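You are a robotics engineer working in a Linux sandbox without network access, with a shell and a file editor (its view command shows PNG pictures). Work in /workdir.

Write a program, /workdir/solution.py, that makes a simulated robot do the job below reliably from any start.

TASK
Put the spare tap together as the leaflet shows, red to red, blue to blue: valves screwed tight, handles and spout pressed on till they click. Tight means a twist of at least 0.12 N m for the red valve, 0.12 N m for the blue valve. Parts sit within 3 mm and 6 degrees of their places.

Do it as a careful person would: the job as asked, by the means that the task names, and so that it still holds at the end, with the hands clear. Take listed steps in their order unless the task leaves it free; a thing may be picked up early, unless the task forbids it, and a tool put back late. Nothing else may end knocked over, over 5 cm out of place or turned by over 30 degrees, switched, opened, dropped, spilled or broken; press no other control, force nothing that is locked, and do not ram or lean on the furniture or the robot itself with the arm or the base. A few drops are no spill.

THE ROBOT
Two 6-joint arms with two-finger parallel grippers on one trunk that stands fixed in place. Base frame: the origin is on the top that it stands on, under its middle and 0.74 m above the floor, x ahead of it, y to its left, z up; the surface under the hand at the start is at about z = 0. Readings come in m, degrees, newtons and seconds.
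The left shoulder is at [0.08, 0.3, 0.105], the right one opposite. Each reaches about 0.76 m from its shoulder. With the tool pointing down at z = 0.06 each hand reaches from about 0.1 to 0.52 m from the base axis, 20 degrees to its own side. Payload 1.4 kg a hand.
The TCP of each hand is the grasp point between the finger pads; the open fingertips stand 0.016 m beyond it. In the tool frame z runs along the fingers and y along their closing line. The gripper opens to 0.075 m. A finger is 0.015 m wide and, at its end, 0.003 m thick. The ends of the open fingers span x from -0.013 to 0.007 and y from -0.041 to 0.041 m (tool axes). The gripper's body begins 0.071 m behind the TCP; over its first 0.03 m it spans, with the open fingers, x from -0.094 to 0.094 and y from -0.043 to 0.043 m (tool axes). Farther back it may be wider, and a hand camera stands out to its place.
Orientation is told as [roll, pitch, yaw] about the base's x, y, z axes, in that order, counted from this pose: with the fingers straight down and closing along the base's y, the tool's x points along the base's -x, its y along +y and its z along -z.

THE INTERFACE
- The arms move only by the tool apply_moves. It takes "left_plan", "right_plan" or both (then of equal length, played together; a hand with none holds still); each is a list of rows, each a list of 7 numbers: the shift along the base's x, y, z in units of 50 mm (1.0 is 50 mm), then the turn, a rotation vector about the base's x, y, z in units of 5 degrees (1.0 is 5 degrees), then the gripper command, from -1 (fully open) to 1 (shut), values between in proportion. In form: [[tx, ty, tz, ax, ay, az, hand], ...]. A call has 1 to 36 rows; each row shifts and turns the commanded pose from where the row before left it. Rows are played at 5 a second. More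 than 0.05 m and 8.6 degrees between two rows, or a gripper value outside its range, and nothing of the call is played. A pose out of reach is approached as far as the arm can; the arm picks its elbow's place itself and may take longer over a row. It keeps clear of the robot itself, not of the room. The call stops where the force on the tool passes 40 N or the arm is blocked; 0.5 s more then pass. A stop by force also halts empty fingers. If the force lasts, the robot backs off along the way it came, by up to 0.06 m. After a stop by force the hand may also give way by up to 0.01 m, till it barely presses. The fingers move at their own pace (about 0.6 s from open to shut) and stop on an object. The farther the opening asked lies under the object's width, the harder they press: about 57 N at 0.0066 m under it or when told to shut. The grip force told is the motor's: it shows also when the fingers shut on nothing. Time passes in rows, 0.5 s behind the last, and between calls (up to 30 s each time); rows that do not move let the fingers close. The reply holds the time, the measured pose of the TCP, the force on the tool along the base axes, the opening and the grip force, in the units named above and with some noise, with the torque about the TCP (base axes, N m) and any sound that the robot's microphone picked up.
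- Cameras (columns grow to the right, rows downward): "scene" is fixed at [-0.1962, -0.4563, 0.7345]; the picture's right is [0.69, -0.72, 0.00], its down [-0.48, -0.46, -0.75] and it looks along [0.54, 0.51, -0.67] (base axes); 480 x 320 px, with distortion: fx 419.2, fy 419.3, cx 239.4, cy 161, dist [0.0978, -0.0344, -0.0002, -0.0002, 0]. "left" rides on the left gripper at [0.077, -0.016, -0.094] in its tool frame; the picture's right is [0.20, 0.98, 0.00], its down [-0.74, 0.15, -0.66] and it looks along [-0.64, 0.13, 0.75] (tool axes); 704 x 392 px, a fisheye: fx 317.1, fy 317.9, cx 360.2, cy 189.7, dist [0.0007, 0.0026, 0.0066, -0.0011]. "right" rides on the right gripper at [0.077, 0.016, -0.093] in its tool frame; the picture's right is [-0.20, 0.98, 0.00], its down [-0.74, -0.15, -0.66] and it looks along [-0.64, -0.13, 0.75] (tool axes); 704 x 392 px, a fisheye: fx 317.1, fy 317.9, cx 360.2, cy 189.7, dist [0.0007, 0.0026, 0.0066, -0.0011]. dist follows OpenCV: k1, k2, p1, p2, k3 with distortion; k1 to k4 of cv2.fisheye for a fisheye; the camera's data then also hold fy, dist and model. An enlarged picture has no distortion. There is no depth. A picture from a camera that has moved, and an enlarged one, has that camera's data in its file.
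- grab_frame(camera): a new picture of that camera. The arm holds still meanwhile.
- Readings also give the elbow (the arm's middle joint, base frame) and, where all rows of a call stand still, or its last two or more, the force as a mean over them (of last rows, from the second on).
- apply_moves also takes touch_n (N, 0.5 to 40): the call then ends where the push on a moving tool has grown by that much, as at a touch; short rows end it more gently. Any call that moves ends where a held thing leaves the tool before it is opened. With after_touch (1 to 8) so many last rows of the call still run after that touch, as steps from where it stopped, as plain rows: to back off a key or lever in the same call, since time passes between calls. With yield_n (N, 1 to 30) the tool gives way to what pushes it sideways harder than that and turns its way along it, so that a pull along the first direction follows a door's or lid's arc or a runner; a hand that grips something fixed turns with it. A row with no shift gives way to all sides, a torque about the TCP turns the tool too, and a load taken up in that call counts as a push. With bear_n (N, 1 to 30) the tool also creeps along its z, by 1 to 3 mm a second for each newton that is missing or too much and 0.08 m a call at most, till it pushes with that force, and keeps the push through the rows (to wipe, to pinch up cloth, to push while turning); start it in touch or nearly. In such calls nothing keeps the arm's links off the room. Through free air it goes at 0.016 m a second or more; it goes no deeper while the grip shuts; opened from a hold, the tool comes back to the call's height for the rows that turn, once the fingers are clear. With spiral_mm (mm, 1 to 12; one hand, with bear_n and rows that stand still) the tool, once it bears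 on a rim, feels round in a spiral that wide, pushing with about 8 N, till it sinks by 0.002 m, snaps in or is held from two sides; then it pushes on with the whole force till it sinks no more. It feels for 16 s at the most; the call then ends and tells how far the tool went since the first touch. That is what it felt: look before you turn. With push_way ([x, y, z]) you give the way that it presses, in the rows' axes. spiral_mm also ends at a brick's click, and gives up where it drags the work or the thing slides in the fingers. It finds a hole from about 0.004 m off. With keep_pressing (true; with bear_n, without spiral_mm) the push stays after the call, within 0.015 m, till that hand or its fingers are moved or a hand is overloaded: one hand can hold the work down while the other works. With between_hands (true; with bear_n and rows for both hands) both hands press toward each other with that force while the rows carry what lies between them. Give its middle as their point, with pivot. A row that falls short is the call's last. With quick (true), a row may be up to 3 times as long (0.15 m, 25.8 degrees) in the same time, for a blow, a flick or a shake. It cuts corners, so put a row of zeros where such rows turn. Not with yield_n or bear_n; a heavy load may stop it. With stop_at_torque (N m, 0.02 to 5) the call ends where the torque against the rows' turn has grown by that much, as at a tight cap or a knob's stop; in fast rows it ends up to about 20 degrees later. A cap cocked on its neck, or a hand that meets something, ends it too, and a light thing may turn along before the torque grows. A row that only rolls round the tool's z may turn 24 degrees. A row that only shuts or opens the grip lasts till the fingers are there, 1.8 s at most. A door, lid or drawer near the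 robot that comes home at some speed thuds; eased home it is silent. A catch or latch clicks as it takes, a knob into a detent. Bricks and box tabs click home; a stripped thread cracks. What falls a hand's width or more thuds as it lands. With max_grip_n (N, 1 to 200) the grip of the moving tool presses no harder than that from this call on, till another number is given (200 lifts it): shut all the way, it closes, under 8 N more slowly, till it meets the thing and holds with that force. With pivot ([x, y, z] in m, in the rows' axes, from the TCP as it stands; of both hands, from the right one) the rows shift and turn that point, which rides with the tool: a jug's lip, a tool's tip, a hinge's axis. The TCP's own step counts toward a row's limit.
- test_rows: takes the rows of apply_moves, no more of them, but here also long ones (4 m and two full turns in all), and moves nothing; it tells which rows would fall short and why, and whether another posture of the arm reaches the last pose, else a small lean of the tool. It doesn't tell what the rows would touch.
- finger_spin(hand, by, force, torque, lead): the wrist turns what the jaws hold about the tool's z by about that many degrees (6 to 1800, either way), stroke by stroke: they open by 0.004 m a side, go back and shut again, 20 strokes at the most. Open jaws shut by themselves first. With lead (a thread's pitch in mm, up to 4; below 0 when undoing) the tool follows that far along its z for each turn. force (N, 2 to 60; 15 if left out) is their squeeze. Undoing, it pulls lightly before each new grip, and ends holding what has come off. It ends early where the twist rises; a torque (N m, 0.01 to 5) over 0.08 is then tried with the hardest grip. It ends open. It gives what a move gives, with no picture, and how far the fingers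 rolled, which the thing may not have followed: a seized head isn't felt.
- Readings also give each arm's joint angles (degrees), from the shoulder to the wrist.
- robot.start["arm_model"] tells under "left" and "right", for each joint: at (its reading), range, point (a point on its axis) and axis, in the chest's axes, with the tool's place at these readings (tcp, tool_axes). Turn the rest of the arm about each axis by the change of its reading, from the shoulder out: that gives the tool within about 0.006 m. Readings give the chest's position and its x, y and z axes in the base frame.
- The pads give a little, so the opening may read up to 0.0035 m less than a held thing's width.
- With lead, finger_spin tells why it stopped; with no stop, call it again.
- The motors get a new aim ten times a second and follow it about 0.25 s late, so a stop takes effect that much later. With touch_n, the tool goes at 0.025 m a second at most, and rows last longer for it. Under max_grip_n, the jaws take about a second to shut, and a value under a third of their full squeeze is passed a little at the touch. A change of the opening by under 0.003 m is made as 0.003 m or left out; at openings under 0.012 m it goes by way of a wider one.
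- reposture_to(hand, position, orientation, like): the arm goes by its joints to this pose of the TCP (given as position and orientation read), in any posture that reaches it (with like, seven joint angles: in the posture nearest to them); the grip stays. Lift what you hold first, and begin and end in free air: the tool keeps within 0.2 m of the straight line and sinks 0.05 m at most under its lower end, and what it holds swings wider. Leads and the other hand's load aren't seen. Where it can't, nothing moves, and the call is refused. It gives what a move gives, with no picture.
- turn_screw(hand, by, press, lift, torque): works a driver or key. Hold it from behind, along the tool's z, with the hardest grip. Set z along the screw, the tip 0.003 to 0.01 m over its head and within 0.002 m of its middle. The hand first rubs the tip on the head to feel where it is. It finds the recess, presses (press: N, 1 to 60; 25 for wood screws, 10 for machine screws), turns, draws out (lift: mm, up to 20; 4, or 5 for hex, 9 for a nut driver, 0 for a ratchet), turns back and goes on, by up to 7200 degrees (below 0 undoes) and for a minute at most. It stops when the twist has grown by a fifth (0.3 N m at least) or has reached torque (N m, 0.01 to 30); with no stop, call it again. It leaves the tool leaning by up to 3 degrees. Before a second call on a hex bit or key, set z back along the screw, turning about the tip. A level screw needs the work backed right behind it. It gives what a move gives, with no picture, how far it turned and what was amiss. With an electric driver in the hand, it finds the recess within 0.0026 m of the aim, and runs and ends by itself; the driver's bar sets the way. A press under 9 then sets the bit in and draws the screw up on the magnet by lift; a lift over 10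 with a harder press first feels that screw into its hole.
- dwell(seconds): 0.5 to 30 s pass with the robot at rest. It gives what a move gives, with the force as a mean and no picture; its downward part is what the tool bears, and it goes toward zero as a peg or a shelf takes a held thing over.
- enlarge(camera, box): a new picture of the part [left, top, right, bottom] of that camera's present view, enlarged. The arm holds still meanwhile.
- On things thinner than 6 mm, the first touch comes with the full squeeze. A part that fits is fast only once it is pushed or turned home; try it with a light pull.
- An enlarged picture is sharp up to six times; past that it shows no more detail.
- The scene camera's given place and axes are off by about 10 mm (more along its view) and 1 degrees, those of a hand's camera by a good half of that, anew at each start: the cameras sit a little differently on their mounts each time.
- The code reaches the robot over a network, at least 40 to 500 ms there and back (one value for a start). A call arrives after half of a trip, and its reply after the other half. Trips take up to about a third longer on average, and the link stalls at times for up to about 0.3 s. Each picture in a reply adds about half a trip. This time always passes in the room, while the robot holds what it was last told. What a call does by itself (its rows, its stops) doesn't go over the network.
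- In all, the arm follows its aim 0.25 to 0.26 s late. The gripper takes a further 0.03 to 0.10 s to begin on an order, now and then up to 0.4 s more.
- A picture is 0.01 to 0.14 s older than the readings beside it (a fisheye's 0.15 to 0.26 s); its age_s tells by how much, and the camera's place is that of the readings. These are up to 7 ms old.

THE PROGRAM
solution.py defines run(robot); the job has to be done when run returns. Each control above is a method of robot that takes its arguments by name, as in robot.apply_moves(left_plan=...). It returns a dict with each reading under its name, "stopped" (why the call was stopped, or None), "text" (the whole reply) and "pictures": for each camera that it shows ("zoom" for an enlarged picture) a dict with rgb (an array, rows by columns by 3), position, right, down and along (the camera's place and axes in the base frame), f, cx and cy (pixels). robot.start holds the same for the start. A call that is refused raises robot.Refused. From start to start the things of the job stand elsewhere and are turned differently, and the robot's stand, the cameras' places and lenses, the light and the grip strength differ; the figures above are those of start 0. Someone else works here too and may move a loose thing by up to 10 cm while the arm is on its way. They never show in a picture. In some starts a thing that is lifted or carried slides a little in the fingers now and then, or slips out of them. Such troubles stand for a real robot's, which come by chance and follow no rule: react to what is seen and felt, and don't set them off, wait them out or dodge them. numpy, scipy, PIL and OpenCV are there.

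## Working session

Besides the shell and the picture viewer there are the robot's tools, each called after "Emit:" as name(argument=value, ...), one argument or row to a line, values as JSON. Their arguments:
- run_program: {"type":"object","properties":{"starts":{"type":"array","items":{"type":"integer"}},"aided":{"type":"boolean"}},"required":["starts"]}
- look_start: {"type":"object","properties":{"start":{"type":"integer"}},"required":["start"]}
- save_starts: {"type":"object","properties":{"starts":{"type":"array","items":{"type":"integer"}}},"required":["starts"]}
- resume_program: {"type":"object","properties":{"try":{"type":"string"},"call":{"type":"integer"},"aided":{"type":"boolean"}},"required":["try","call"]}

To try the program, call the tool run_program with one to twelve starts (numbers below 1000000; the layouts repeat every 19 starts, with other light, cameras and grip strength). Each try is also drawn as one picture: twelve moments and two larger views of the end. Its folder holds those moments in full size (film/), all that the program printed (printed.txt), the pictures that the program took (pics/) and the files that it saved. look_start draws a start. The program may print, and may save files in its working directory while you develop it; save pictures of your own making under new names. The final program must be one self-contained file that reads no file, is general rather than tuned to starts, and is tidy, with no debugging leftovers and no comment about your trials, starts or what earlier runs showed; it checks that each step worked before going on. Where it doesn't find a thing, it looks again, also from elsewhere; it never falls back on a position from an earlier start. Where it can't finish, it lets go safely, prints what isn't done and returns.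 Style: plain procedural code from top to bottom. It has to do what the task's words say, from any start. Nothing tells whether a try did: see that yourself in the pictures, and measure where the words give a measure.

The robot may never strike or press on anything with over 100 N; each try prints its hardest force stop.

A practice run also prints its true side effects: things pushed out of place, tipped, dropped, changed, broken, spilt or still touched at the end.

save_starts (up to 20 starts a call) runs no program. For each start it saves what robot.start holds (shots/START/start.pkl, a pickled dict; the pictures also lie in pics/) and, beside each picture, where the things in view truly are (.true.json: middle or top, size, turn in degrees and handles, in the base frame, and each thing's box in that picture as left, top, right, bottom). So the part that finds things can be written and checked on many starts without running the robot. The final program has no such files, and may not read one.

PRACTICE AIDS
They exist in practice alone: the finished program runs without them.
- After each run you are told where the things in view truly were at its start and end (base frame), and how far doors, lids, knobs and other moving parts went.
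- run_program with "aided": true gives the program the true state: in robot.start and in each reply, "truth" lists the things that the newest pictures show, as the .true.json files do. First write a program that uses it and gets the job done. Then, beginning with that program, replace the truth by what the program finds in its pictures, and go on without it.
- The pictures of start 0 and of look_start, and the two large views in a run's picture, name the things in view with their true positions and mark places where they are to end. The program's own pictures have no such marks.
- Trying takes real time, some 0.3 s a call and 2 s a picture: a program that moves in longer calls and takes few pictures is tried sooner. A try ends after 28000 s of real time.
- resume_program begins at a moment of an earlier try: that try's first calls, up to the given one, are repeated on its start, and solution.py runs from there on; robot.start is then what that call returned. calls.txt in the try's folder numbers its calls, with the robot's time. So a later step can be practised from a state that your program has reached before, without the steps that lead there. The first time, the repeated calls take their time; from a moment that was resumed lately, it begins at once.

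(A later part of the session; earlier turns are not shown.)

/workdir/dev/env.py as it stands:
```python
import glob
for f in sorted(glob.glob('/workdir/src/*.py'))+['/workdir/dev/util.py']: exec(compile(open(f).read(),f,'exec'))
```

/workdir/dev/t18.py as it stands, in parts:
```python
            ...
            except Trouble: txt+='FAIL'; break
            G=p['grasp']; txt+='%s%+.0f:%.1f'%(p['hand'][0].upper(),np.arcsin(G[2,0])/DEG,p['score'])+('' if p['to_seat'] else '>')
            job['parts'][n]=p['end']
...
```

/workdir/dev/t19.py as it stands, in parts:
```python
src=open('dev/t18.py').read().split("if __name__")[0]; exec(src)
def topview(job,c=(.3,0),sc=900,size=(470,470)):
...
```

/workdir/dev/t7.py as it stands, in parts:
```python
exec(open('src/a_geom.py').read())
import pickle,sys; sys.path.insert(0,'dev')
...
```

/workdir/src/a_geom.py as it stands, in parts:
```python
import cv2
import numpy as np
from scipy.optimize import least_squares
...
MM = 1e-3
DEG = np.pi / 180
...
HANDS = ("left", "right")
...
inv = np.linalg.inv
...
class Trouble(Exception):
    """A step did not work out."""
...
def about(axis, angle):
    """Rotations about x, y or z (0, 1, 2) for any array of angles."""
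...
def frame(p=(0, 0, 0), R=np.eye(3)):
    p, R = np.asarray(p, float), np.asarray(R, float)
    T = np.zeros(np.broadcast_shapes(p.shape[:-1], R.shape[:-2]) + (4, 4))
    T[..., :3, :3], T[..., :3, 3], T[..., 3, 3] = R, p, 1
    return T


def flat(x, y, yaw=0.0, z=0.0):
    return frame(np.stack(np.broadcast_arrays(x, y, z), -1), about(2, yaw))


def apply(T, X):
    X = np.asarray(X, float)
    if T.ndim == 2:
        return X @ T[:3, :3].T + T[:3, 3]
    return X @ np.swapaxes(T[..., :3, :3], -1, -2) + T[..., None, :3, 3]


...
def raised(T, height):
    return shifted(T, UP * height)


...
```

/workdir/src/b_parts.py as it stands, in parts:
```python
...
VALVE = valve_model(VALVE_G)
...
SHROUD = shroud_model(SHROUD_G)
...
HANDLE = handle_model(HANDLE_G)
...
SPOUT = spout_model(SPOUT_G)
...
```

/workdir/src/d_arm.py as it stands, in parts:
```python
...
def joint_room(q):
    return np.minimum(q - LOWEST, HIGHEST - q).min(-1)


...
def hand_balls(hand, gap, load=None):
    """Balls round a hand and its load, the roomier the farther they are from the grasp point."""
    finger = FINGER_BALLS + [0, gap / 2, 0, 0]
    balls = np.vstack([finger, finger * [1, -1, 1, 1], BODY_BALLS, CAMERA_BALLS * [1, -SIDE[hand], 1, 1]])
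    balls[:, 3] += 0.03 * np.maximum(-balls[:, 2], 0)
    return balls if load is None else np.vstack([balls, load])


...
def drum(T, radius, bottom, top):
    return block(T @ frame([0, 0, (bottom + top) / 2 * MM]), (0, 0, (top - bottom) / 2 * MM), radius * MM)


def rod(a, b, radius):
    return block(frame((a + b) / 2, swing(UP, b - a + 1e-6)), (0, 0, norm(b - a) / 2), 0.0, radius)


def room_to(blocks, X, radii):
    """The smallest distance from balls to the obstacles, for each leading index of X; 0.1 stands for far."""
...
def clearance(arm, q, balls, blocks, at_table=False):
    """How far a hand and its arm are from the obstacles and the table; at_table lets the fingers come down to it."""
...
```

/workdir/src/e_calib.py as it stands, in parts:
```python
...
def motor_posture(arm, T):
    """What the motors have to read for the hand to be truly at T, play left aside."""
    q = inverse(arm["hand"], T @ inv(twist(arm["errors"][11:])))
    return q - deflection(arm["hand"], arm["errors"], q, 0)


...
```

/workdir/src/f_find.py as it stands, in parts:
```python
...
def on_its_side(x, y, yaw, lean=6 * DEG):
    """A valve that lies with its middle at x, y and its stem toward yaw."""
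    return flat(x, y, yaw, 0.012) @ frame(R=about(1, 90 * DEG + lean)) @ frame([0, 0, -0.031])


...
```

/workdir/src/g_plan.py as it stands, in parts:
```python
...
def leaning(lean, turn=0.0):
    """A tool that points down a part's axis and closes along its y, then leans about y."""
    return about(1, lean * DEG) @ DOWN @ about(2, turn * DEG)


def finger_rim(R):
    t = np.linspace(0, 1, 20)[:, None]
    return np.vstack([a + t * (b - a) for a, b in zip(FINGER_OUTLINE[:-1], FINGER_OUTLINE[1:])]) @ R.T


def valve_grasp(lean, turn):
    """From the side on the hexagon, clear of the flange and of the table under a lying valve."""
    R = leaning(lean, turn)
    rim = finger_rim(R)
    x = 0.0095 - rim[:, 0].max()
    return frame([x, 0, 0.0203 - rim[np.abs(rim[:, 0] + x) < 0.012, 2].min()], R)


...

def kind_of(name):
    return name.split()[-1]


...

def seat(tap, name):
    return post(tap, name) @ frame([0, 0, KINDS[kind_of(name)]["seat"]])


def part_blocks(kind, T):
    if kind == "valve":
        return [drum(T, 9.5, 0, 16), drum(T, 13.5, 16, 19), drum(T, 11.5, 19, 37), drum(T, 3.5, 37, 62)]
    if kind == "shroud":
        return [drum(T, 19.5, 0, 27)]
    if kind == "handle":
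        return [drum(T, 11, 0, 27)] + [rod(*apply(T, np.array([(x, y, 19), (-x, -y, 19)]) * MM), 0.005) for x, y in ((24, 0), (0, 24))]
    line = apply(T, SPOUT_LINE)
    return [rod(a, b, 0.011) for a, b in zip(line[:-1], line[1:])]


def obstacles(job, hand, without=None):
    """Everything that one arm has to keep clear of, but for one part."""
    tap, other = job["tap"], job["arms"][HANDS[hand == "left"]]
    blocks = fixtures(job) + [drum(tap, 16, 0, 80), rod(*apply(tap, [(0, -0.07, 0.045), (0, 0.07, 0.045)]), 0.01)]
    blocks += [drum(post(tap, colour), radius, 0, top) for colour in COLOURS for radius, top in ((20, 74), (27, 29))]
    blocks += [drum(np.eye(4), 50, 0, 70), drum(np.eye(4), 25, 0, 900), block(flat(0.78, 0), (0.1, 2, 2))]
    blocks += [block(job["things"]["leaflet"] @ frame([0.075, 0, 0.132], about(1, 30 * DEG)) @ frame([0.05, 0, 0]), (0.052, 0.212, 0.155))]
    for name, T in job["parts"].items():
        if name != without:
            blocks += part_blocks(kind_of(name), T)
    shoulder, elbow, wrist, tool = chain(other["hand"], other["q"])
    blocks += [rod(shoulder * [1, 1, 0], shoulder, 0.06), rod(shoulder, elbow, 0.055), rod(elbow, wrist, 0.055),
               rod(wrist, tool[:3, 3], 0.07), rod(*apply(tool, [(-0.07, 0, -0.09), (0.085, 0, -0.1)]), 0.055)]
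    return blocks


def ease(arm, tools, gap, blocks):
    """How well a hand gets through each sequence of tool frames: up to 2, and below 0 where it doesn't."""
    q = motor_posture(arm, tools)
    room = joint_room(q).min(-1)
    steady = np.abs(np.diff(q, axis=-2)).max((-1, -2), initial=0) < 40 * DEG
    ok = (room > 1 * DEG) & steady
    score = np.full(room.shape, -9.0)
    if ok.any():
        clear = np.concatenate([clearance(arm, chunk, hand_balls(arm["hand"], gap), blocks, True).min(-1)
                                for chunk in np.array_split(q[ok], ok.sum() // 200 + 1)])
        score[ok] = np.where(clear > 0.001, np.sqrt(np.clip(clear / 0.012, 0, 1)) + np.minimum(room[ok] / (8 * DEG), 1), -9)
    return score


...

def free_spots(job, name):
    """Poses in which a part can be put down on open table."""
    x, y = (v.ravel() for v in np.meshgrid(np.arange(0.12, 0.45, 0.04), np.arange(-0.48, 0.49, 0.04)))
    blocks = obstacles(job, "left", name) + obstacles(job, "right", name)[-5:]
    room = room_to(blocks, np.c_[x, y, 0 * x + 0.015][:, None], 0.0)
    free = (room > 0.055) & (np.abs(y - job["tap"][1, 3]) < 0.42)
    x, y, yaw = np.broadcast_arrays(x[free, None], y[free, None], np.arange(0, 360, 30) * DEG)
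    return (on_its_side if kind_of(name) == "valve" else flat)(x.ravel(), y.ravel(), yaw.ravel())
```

View /workdir/v/a.png

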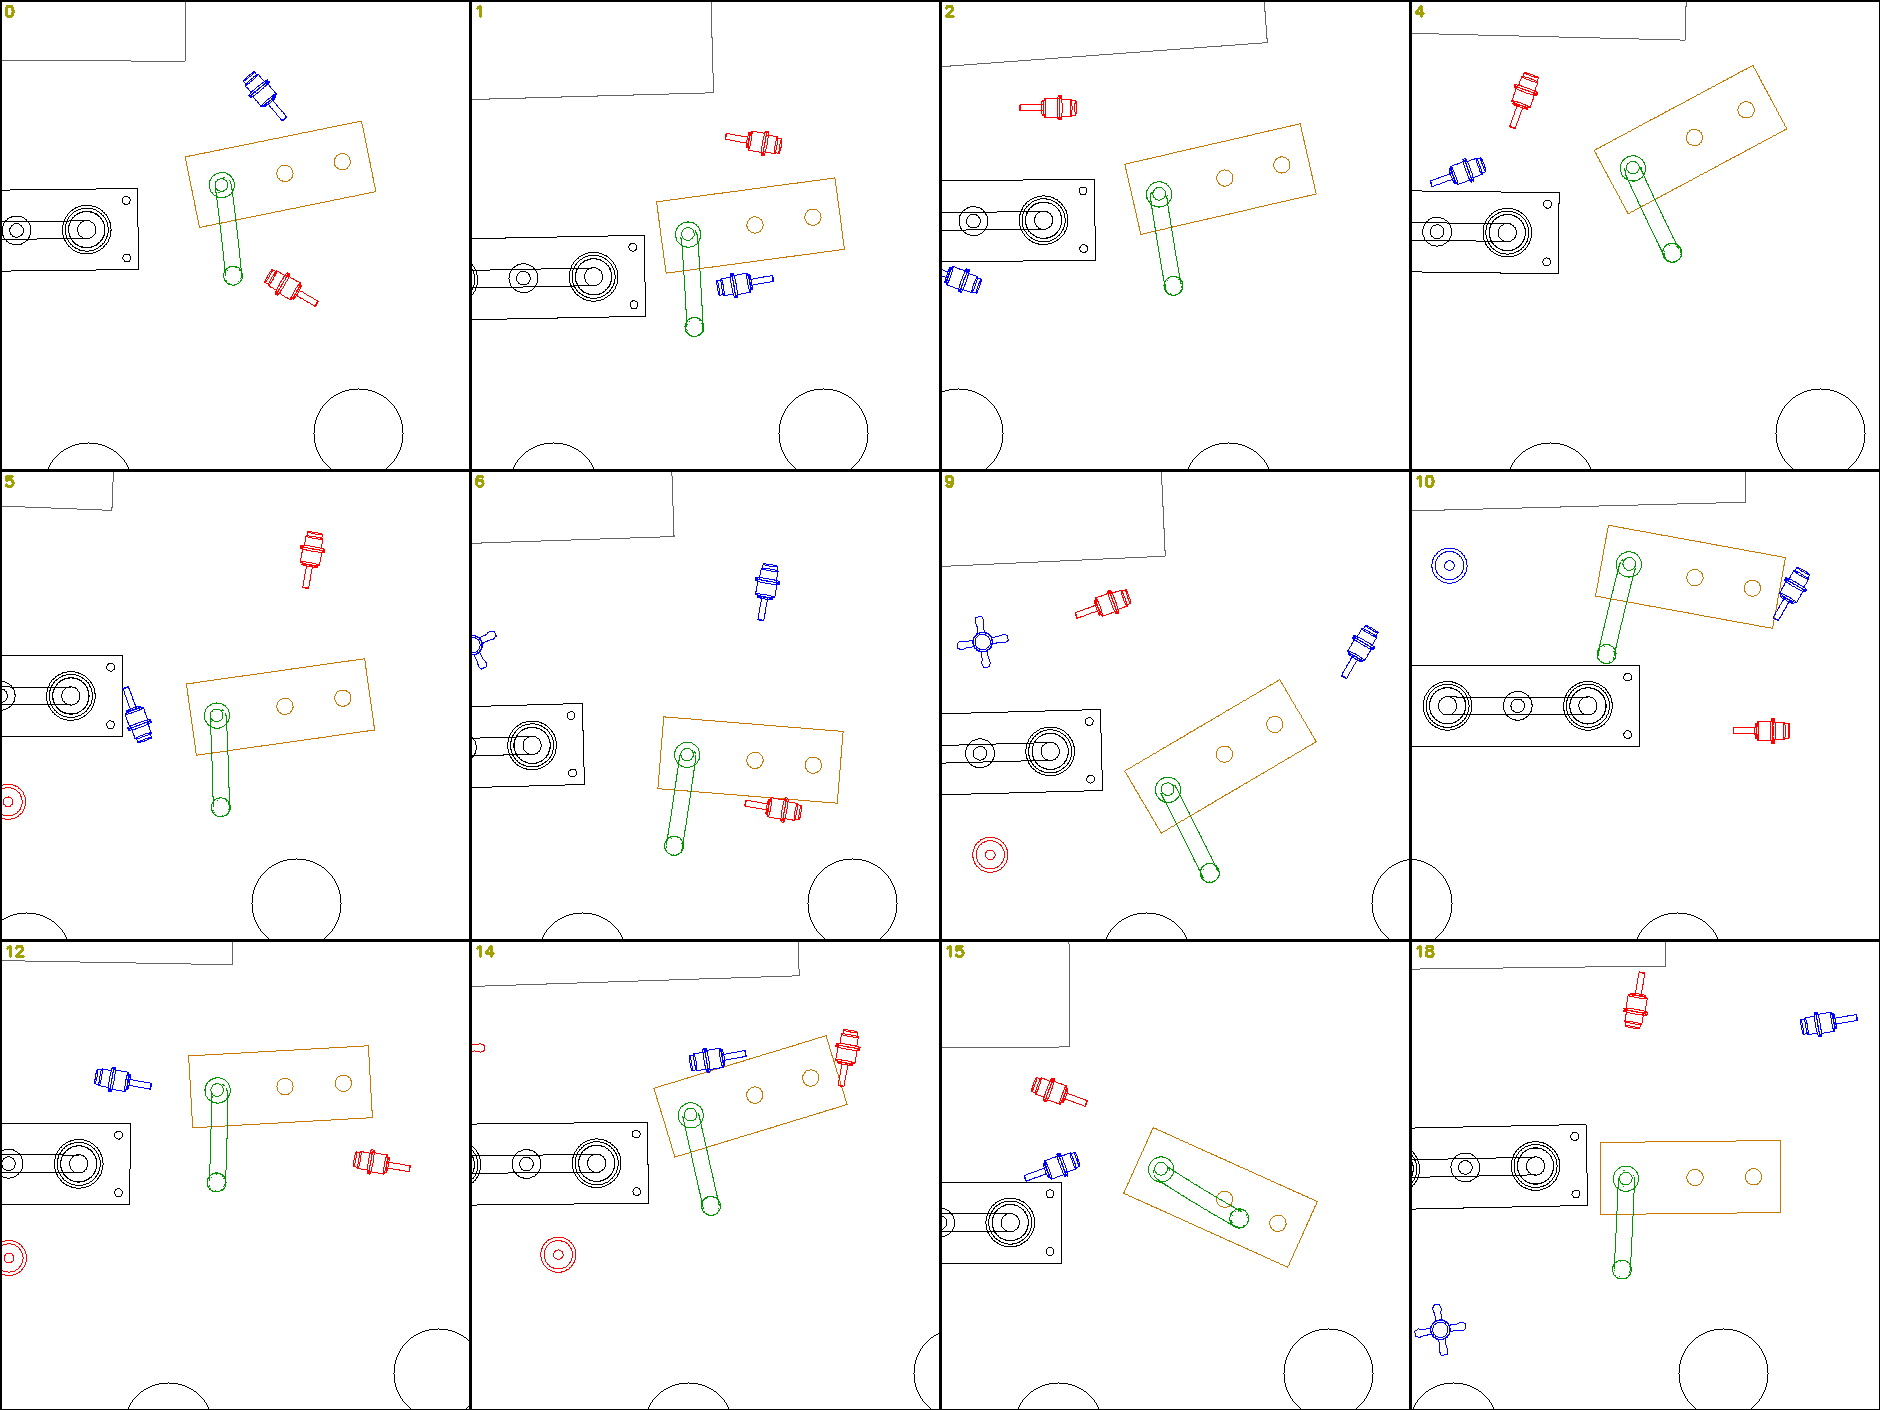

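```bash
cd /workdir; python3 - <<'E'
s=open('src/g_plan.py').read()
a=s.index('def valve_grasp'); b=s.index('def kind_of')
s=s[:a]+'''def grasp_list(rows):
    """Tool frames in a part's frame, with the opening to come with, the width held, a drawback, and whether it can seat the part."""
    return dict(zip(("tool", "opening", "width", "cost", "seats"), map(np.array, zip(*rows))))


def some(grasps, which):
    return {key: column[which] for key, column in grasps.items()}


def tips_height(tool, opening):
    return apply(tool, [(x, y, 0.0167) for x in (-0.006, 0.006) for y in (-opening / 2 - 0.002, opening / 2 + 0.002)])[:, 2].min()


def valve_grasps():
    """On the hexagon, or else, to get a valve out of a corner, on its thread, on its stem or end to end."""
    rows, lying = [], on_its_side(0, 0, 0)
    holds = ((0.0203, 1, 0.022, 0.0), (0.0152, -1, 0.019, 0.2), (0.0385, 1, 0.007, 0.4), (0.049, 1, 0.007, 0.6))
    for (edge, way, width, drawback), lean, turn, roll, spare in product(
            holds, (-45, -50, -55, -60, -65, -70, -80, -90, -100, -110, -120, -130), (0, 180), (0, -12, 12, -24, 24), (2, 4, 7, 11)):
        R, opening = leaning(lean, turn), width + 2 * spare * MM
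        rim = finger_rim(R)
        for depth in np.arange(0.0095, 0.003, -0.001):
            x = depth - rim[:, 0].max()
            tool = flat(0, 0, roll * DEG) @ frame([x, 0, edge - way * (way * rim[np.abs(rim[:, 0] + x) < 0.012, 2]).min()], R)
            if tips_height(lying @ tool, opening) > 0.0015:
                cost = drawback + abs(roll) / 50 + 2 / spare - 0.18 + (0.0095 - depth) * 60
                rows.append((tool, opening, width, cost, drawback == 0 and lean > -85 and abs(roll) < 20))
                break
    for lean, turn, shift in product((0, -12, 12, -24, 24), (0, 180), (0, -0.003, 0.003)):
        tool = flat(0, shift, 90 * DEG) @ upright_grasp(lean, 1.5, 9) @ flat(0, 0, turn * DEG)
        rows.append((inv(lying) @ tool, 0.074, 0.062, 0.5 + abs(shift) * 80, False))
    return grasp_list(rows)


def upright_grasp(lean, lowest, middle):
    """From above, the fingertips down to one height and the pads centred on the axis at another."""
    R = leaning(lean)
    rim = finger_rim(R)
    z = lowest * MM - rim[:, 2].min()
    level = rim[np.abs(rim[:, 2] + z - middle * MM) < 0.001, 0]
    return frame([-(level.min() + level.max()) / 2, 0, z], R)


def upright_grasps(turn, lowest, middle, width, openings):
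    return grasp_list((flat(0, 0, turn * DEG) @ upright_grasp(lean, lowest, middle), opening, width,
                       (lean / 35) ** 2 + 0.3 * k, abs(lean) < 45)
                      for lean in range(-60, 61, 10) for k, opening in enumerate(openings))


def spout_grasps():
    """On the rising tube or the start of its bend, so that a push goes straight down the spigot."""
    places = [(frame([0, 0, z * MM]), 0.0) for z in (50, 70)]
    places += [(frame([0.0505, 0, 0.083], about(1, a * DEG)) @ frame([-0.0505, 0, 0]), a / 50) for a in (10, 30)]
    grasps = grasp_list((place @ frame(R=about(2, turn * DEG) @ leaning(lean)) @ frame([0.004, 0, -0.003]), 0.046, 0.018,
                         drawback + abs(abs(lean) - 55) / 80, True)
                        for place, drawback in places for turn in range(0, 360, 15)
                        for lean in (-90, -75, -60, -45, -30, -15, 15, 30, 45, 60, 75, 90))
    balls = np.vstack([hand_balls(hand, 0.046) for hand in HANDS])
    X = apply(np.stack([backed(grasps["tool"], d) for d in (0, 0.02, 0.04)], 1), balls[:, :3])
    return some(grasps, room_to(part_blocks("spout", np.eye(4)), X, balls[:, 3]).min(1) > 0.004)


def backed(T, distance):
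    return T @ frame([0, 0, -distance])


def turns(step):
    return flat(0, 0, np.arange(0, 360, step) * DEG)


def balls_of(points):
    return np.array(points, float) * MM


def part_blocks(kind, T):
    if kind == "valve":
        return [drum(T, 9.5, 0, 16), drum(T, 13.5, 16, 19), drum(T, 11.5, 19, 37), drum(T, 3.5, 37, 62)]
    if kind == "shroud":
        return [drum(T, 19.5, 0, 27)]
    if kind == "handle":
        return [drum(T, 11, 0, 27)] + [rod(*apply(T, np.array([(x, y, 19), (-x, -y, 19)]) * MM), 0.005) for x, y in ((24, 0), (0, 24))]
    line = apply(T, SPOUT_LINE)
    return [rod(a, b, 0.01) for a, b in zip(line[:-1], line[1:])]


SPOUT_LINE = np.array([(0, 0, 0)] + [(50.5 - 50.5 * np.cos(a), 0, 83 + 50.5 * np.sin(a))
                                     for a in np.linspace(0, np.pi, 7)] + [(101, 0, 69)]) * MM
KINDS = {
    "valve": {
        "model": VALVE, "grasps": valve_grasps(), "seat": 0.0575, "way_in": 0.03,
        "pick_turns": turns(360), "seat_turns": turns(10),
        "balls": balls_of([(0, 0, 8, 9), (0, 0, 18, 13), (0, 0, 28, 11), (0, 0, 45, 4), (0, 0, 58, 4)])},
    "shroud": {
        "model": SHROUD, "grasps": upright_grasps(0, 4, 9, 0.038, (0.066, 0.052)), "seat": 0.074, "way_in": 0.052,
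        "pick_turns": turns(15), "seat_turns": turns(15),
        "balls": balls_of([(x, y, z, 8) for x, y in ((12, 0), (-12, 0), (0, 12), (0, -12)) for z in (7, 20)])},
    "handle": {
        "model": HANDLE, "grasps": upright_grasps(45, 11, 19, 0.026, (0.056, 0.044)), "seat": 0.103, "way_in": 0.026,
        "pick_turns": turns(90), "seat_turns": turns(90),
        "balls": balls_of([(0, 0, 10, 11)] + [(x, y, 19, 6) for x, y in ((23, 0), (-23, 0), (0, 23), (0, -23))])},
    "spout": {
        "model": SPOUT, "grasps": spout_grasps(), "seat": 0.08, "way_in": 0.032,
        "pick_turns": turns(360), "seat_turns": turns(360),
        "balls": np.vstack([np.c_[np.linspace(a, b, 3 + 3 * (a[2] == 0)), [0.011] * (3 + 3 * (a[2] == 0))] for a, b in zip(SPOUT_LINE[:-1], SPOUT_LINE[1:])]
                           + [balls_of([(0, 0, -14, 7)])])},
}


'''+s[b:]
a=s.index('def part_blocks',s.index('def seat(')); b=s.index('def obstacles')
s=s[:a]+s[b:]
a=s.index('def ease'); b=s.index('def free_spots')
s=s[:a]+'''def ease(arm, tools, gaps, blocks):
    """How well a hand gets through each sequence of tool frames: up to 2, and -9 where it doesn't."""
    q = motor_posture(arm, tools)
    room = joint_room(q).min(-1)
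    ok = (room > 1 * DEG) & (np.abs(np.diff(q, axis=-2)).max((-1, -2), initial=0) < 40 * DEG)
    score, gaps = np.full(room.shape, -9.0), np.broadcast_to(gaps, room.shape)
    for gap in np.unique(gaps[ok]):
        these = ok & (gaps == gap)
        clear = np.concatenate([clearance(arm, chunk, hand_balls(arm["hand"], gap), blocks, True).min(-1)
                                for chunk in np.array_split(q[these], these.sum() // 200 + 1)])
        roomy = 1.5 * np.sqrt(np.clip(clear / 0.01, 0, 1)) + 0.5 * np.minimum(room[these] / (8 * DEG), 1)
        score[these] = np.where(clear > 0, roomy, -9)
    return score


STAND_OFF = 0.04


def pick_ease(arm, grasps, poses, blocks):
    """For each pose of a part on the table and each grasp: how well it can be taken or put down."""
    tools = poses[:, None] @ grasps["tool"]
    ways = np.stack([backed(tools, STAND_OFF), backed(tools, 0.018), tools, raised(tools, 0.022)], -3)
    return ease(arm, ways, grasps["opening"], blocks)


def seat_ease(arm, kind, grasps, poses, blocks):
    way_in = KINDS[kind]["way_in"]
    tools = raised(poses[:, None] @ grasps["tool"], 0.006 * (kind == "valve"))
    down = np.stack([raised(tools, way_in), raised(tools, way_in / 2), tools], -3)
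    away = np.stack([tools, backed(tools, 0.015), backed(tools, 0.03)], -3)
    return np.minimum(ease(arm, down, grasps["width"], blocks), ease(arm, away, grasps["width"] + 0.016, blocks) + 0.3)


def best_transfer(arm, grasps, starts, ends, blocks, end_ease):
    """The best grasp, with the poses of the part at which it begins and ends."""
    pick = pick_ease(arm, grasps, starts, blocks)
    shortlist = np.argsort(grasps["cost"] - pick.max(0))[:250]
    shortlist = shortlist[pick.max(0)[shortlist] > -9]
    if not len(shortlist) or not len(ends):
        return {"score": -9}
    pick, grasps = pick[:, None, shortlist], some(grasps, shortlist)
    put = end_ease(grasps)
    score = 0.6 * np.minimum(pick, put) + 0.2 * (pick + put) - grasps["cost"]
    i, j, g = np.unravel_index(score.argmax(), score.shape)
    return {**some(grasps, g), "score": score.max(), "hand": arm["hand"], "start": starts[i], "end": ends[j]}


def plan_transfer(job, name):
    """Chooses hand and grasp to bring a part to its seat or, where none does, to a spot on the table from which one does."""
    kind, arms = kind_of(name), job["arms"].values()
    grasps, blocks = KINDS[kind]["grasps"], {hand: obstacles(job, hand, name) for hand in HANDS}
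    starts, seats = job["parts"][name] @ KINDS[kind]["pick_turns"], seat(job["tap"], name) @ KINDS[kind]["seat_turns"]
    seating = some(grasps, grasps["seats"])
    seating["cost"] = seating["cost"] + (kind == "valve") * np.abs(seating["tool"][:, 2, 2] + 0.55)
    plans = [{**best_transfer(arm, seating, starts, seats, blocks[arm["hand"]],
                              lambda g: seat_ease(arm, kind, g, seats, blocks[arm["hand"]])), "to_seat": True} for arm in arms]
    if max(plan["score"] for plan in plans) < 0.8 and kind != "spout":
        spots, plain = free_spots(job, name), some(seating, np.argsort(seating["cost"])[:10])
        onward = np.max([(np.minimum(pick_ease(arm, plain, spots, blocks[arm["hand"]]),
                                     seat_ease(arm, kind, plain, seats, blocks[arm["hand"]]).max(0)) - plain["cost"]).max(1)
                         for arm in arms], 0)
        spots = spots[onward > max(onward.max() - 0.3, 0)]
        spots = spots[::len(spots) // 40 + 1]
        for arm in arms:
            plan = best_transfer(arm, grasps, starts, spots, blocks[arm["hand"]], lambda g: pick_ease(arm, g, spots, blocks[arm["hand"]]))
            plans.append({**plan, "score": plan["score"] - 0.5, "to_seat": False})
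    plan = max(plans, key=lambda plan: plan["score"])
    if plan["score"] < -3:
        raise Trouble(f"no hand can get at the {name}")
    return plan


'''+s[b:]
open('src/g_plan.py','w').write(s)
s=open('src/a_geom.py').read()
s=s.replace("import cv2\n","from itertools import product\n\nimport cv2\n",1); open('src/a_geom.py','w').write(s)
s=open('dev/t18.py').read()
s=s.replace("G=p['grasp']; txt+='%s%+.0f:%.1f'%(p['hand'][0].upper(),np.arcsin(G[2,0])/DEG,p['score'])","G=p['tool']; txt+='%s%+.0f%s:%.1f'%(p['hand'][0].upper(),np.arccos(-G[2,2])/DEG*np.sign(G[2,0]),'w%.0f/%.0f'%(p['width']*1e3,p['opening']*1e3) if 'valve' in n else 'z%.0f'%(G[2,3]*1e3) if n=='spout' else '',p['score'])")
open('dev/t18.py','w').write(s)
E
time python3 -c "
exec(open('dev/env.py').read()); print({k:len(v['grasps']['cost']) for k,v in KINDS.items()})"; python3 dev/t18.py
```

```text
{'valve': 1608, 'shroud': 26, 'handle': 26, 'spout': 544}
0 R-96w62/74:1.0>R-65w22/44:1.9 | R+65w22/44:1.3 | L+0:1.6 | L+10:1.5 | L-10:1.9 | L-10:1.9 | L-60z48:1.8 3s
1 R-65w22/36:1.3 | R+70w7/15:0.4>R-65w22/44:1.9 | L+0:1.6 | L+30:0.9 | L-10:1.9 | L-10:1.9 | L-60z68:1.9 3s
2 L-70w22/44:1.6 | L+130w19/27:0.8>L-65w22/44:1.9 | L+10:1.5 | L+10:1.5 | L-10:1.9 | missing | R-60z48:1.7 2s
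3 missing | R-65w22/44:1.9 | R+10:1.5 | R+10:1.5 | R-10:1.9 | R-10:1.9 | missing 1s
4 R-80w22/44:0.9 | R-130w19/33:0.9>L+55w22/44:1.7 | L+0:1.5 | L+10:1.5 | L-10:1.9 | L-10:1.9 | R+38z112:1.1 3s
5 R+65w22/44:1.3 | R-130w19/27:0.5>R-65w22/44:1.9 | L+10:1.5 | L+10:1.4 | L-10:1.9 | L-20:1.6 | R+30z55:1.5 3s
6 FAIL | R+60w22/44:1.5 | L+0:1.6 | L+0:1.6 | L-10:1.9 | L-10:1.9 | R+45z75:1.7 2s
7 R+55w22/44:1.3 | L+55w22/44:1.7 | L+0:1.5 | L+10:1.3 | L-10:1.9 | R+0:1.8 | L-60z48:1.8 1s
8 R+55w22/36:1.1 | R+70w22/44:1.0 | R+10:1.5 | R+20:1.3 | R-10:1.9 | R-10:1.8 | R-25z93:1.3 1s
9 L+60w22/44:1.3 | R+65w22/44:1.3 | L+0:1.5 | L+0:1.5 | L-10:1.9 | L+0:1.9 | R+30z112:1.3 1s
10 R-70w22/44:1.6 | R+60w19/27:0.2>R-65w22/44:1.9 | L+10:1.4 | L+0:1.6 | L-10:1.9 | L-10:1.9 | R-60z68:1.9 3s
11 L+55w22/44:1.8 | R-80w22/44:1.0 | L+0:1.6 | FAIL | L+0:1.9 | L-10:1.9 | R+45z75:1.7 3s
12 R-65w22/44:1.9 | L-110w22/44:1.5>R-65w22/44:1.9 | L+10:1.5 | L+10:1.5 | L-10:1.9 | L-10:1.9 | R+41z97:1.4 4s
13 R+55w22/44:1.8 | R-120w22/44:1.5>R-65w22/44:1.9 | R+0:1.5 | R+0:1.6 | R-20:1.2 | R-30:1.2 | R+45z75:1.7 4s
14 R+90w19/27:0.6>R-65w22/44:1.9 | FAIL | L+10:1.5 | L+10:1.5 | L-10:1.9 | L-10:1.9 | L-25z93:1.3 4s
15 R+65w22/44:0.8 | R-120w19/41:1.2>R-65w22/44:1.9 | L+0:1.6 | L+0:1.5 | L-10:1.9 | L-10:1.7 | L-60z48:1.8 3s
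16 L+80w19/41:1.3>L+55w22/44:1.8 | R+65w22/44:1.4 | L+0:1.5 | L+10:1.5 | L-10:1.9 | L-10:1.9 | R-60z68:1.9 5s
17 R-100w22/44:1.5>R-65w22/44:1.9 | R-65w22/44:1.9 | L-10:1.5 | L+10:1.5 | L-10:1.9 | L-10:1.9 | L-60z48:1.8 4s
18 R-120w22/44:1.5>R-70w22/44:1.8 | R-70w22/44:1.2 | L+0:1.5 | L+20:1.3 | L-10:1.9 | R-10:1.9 | R+30z75:1.6 3s
real	0m0.982s
user	0m1.070s
sys	0m0.077s
```

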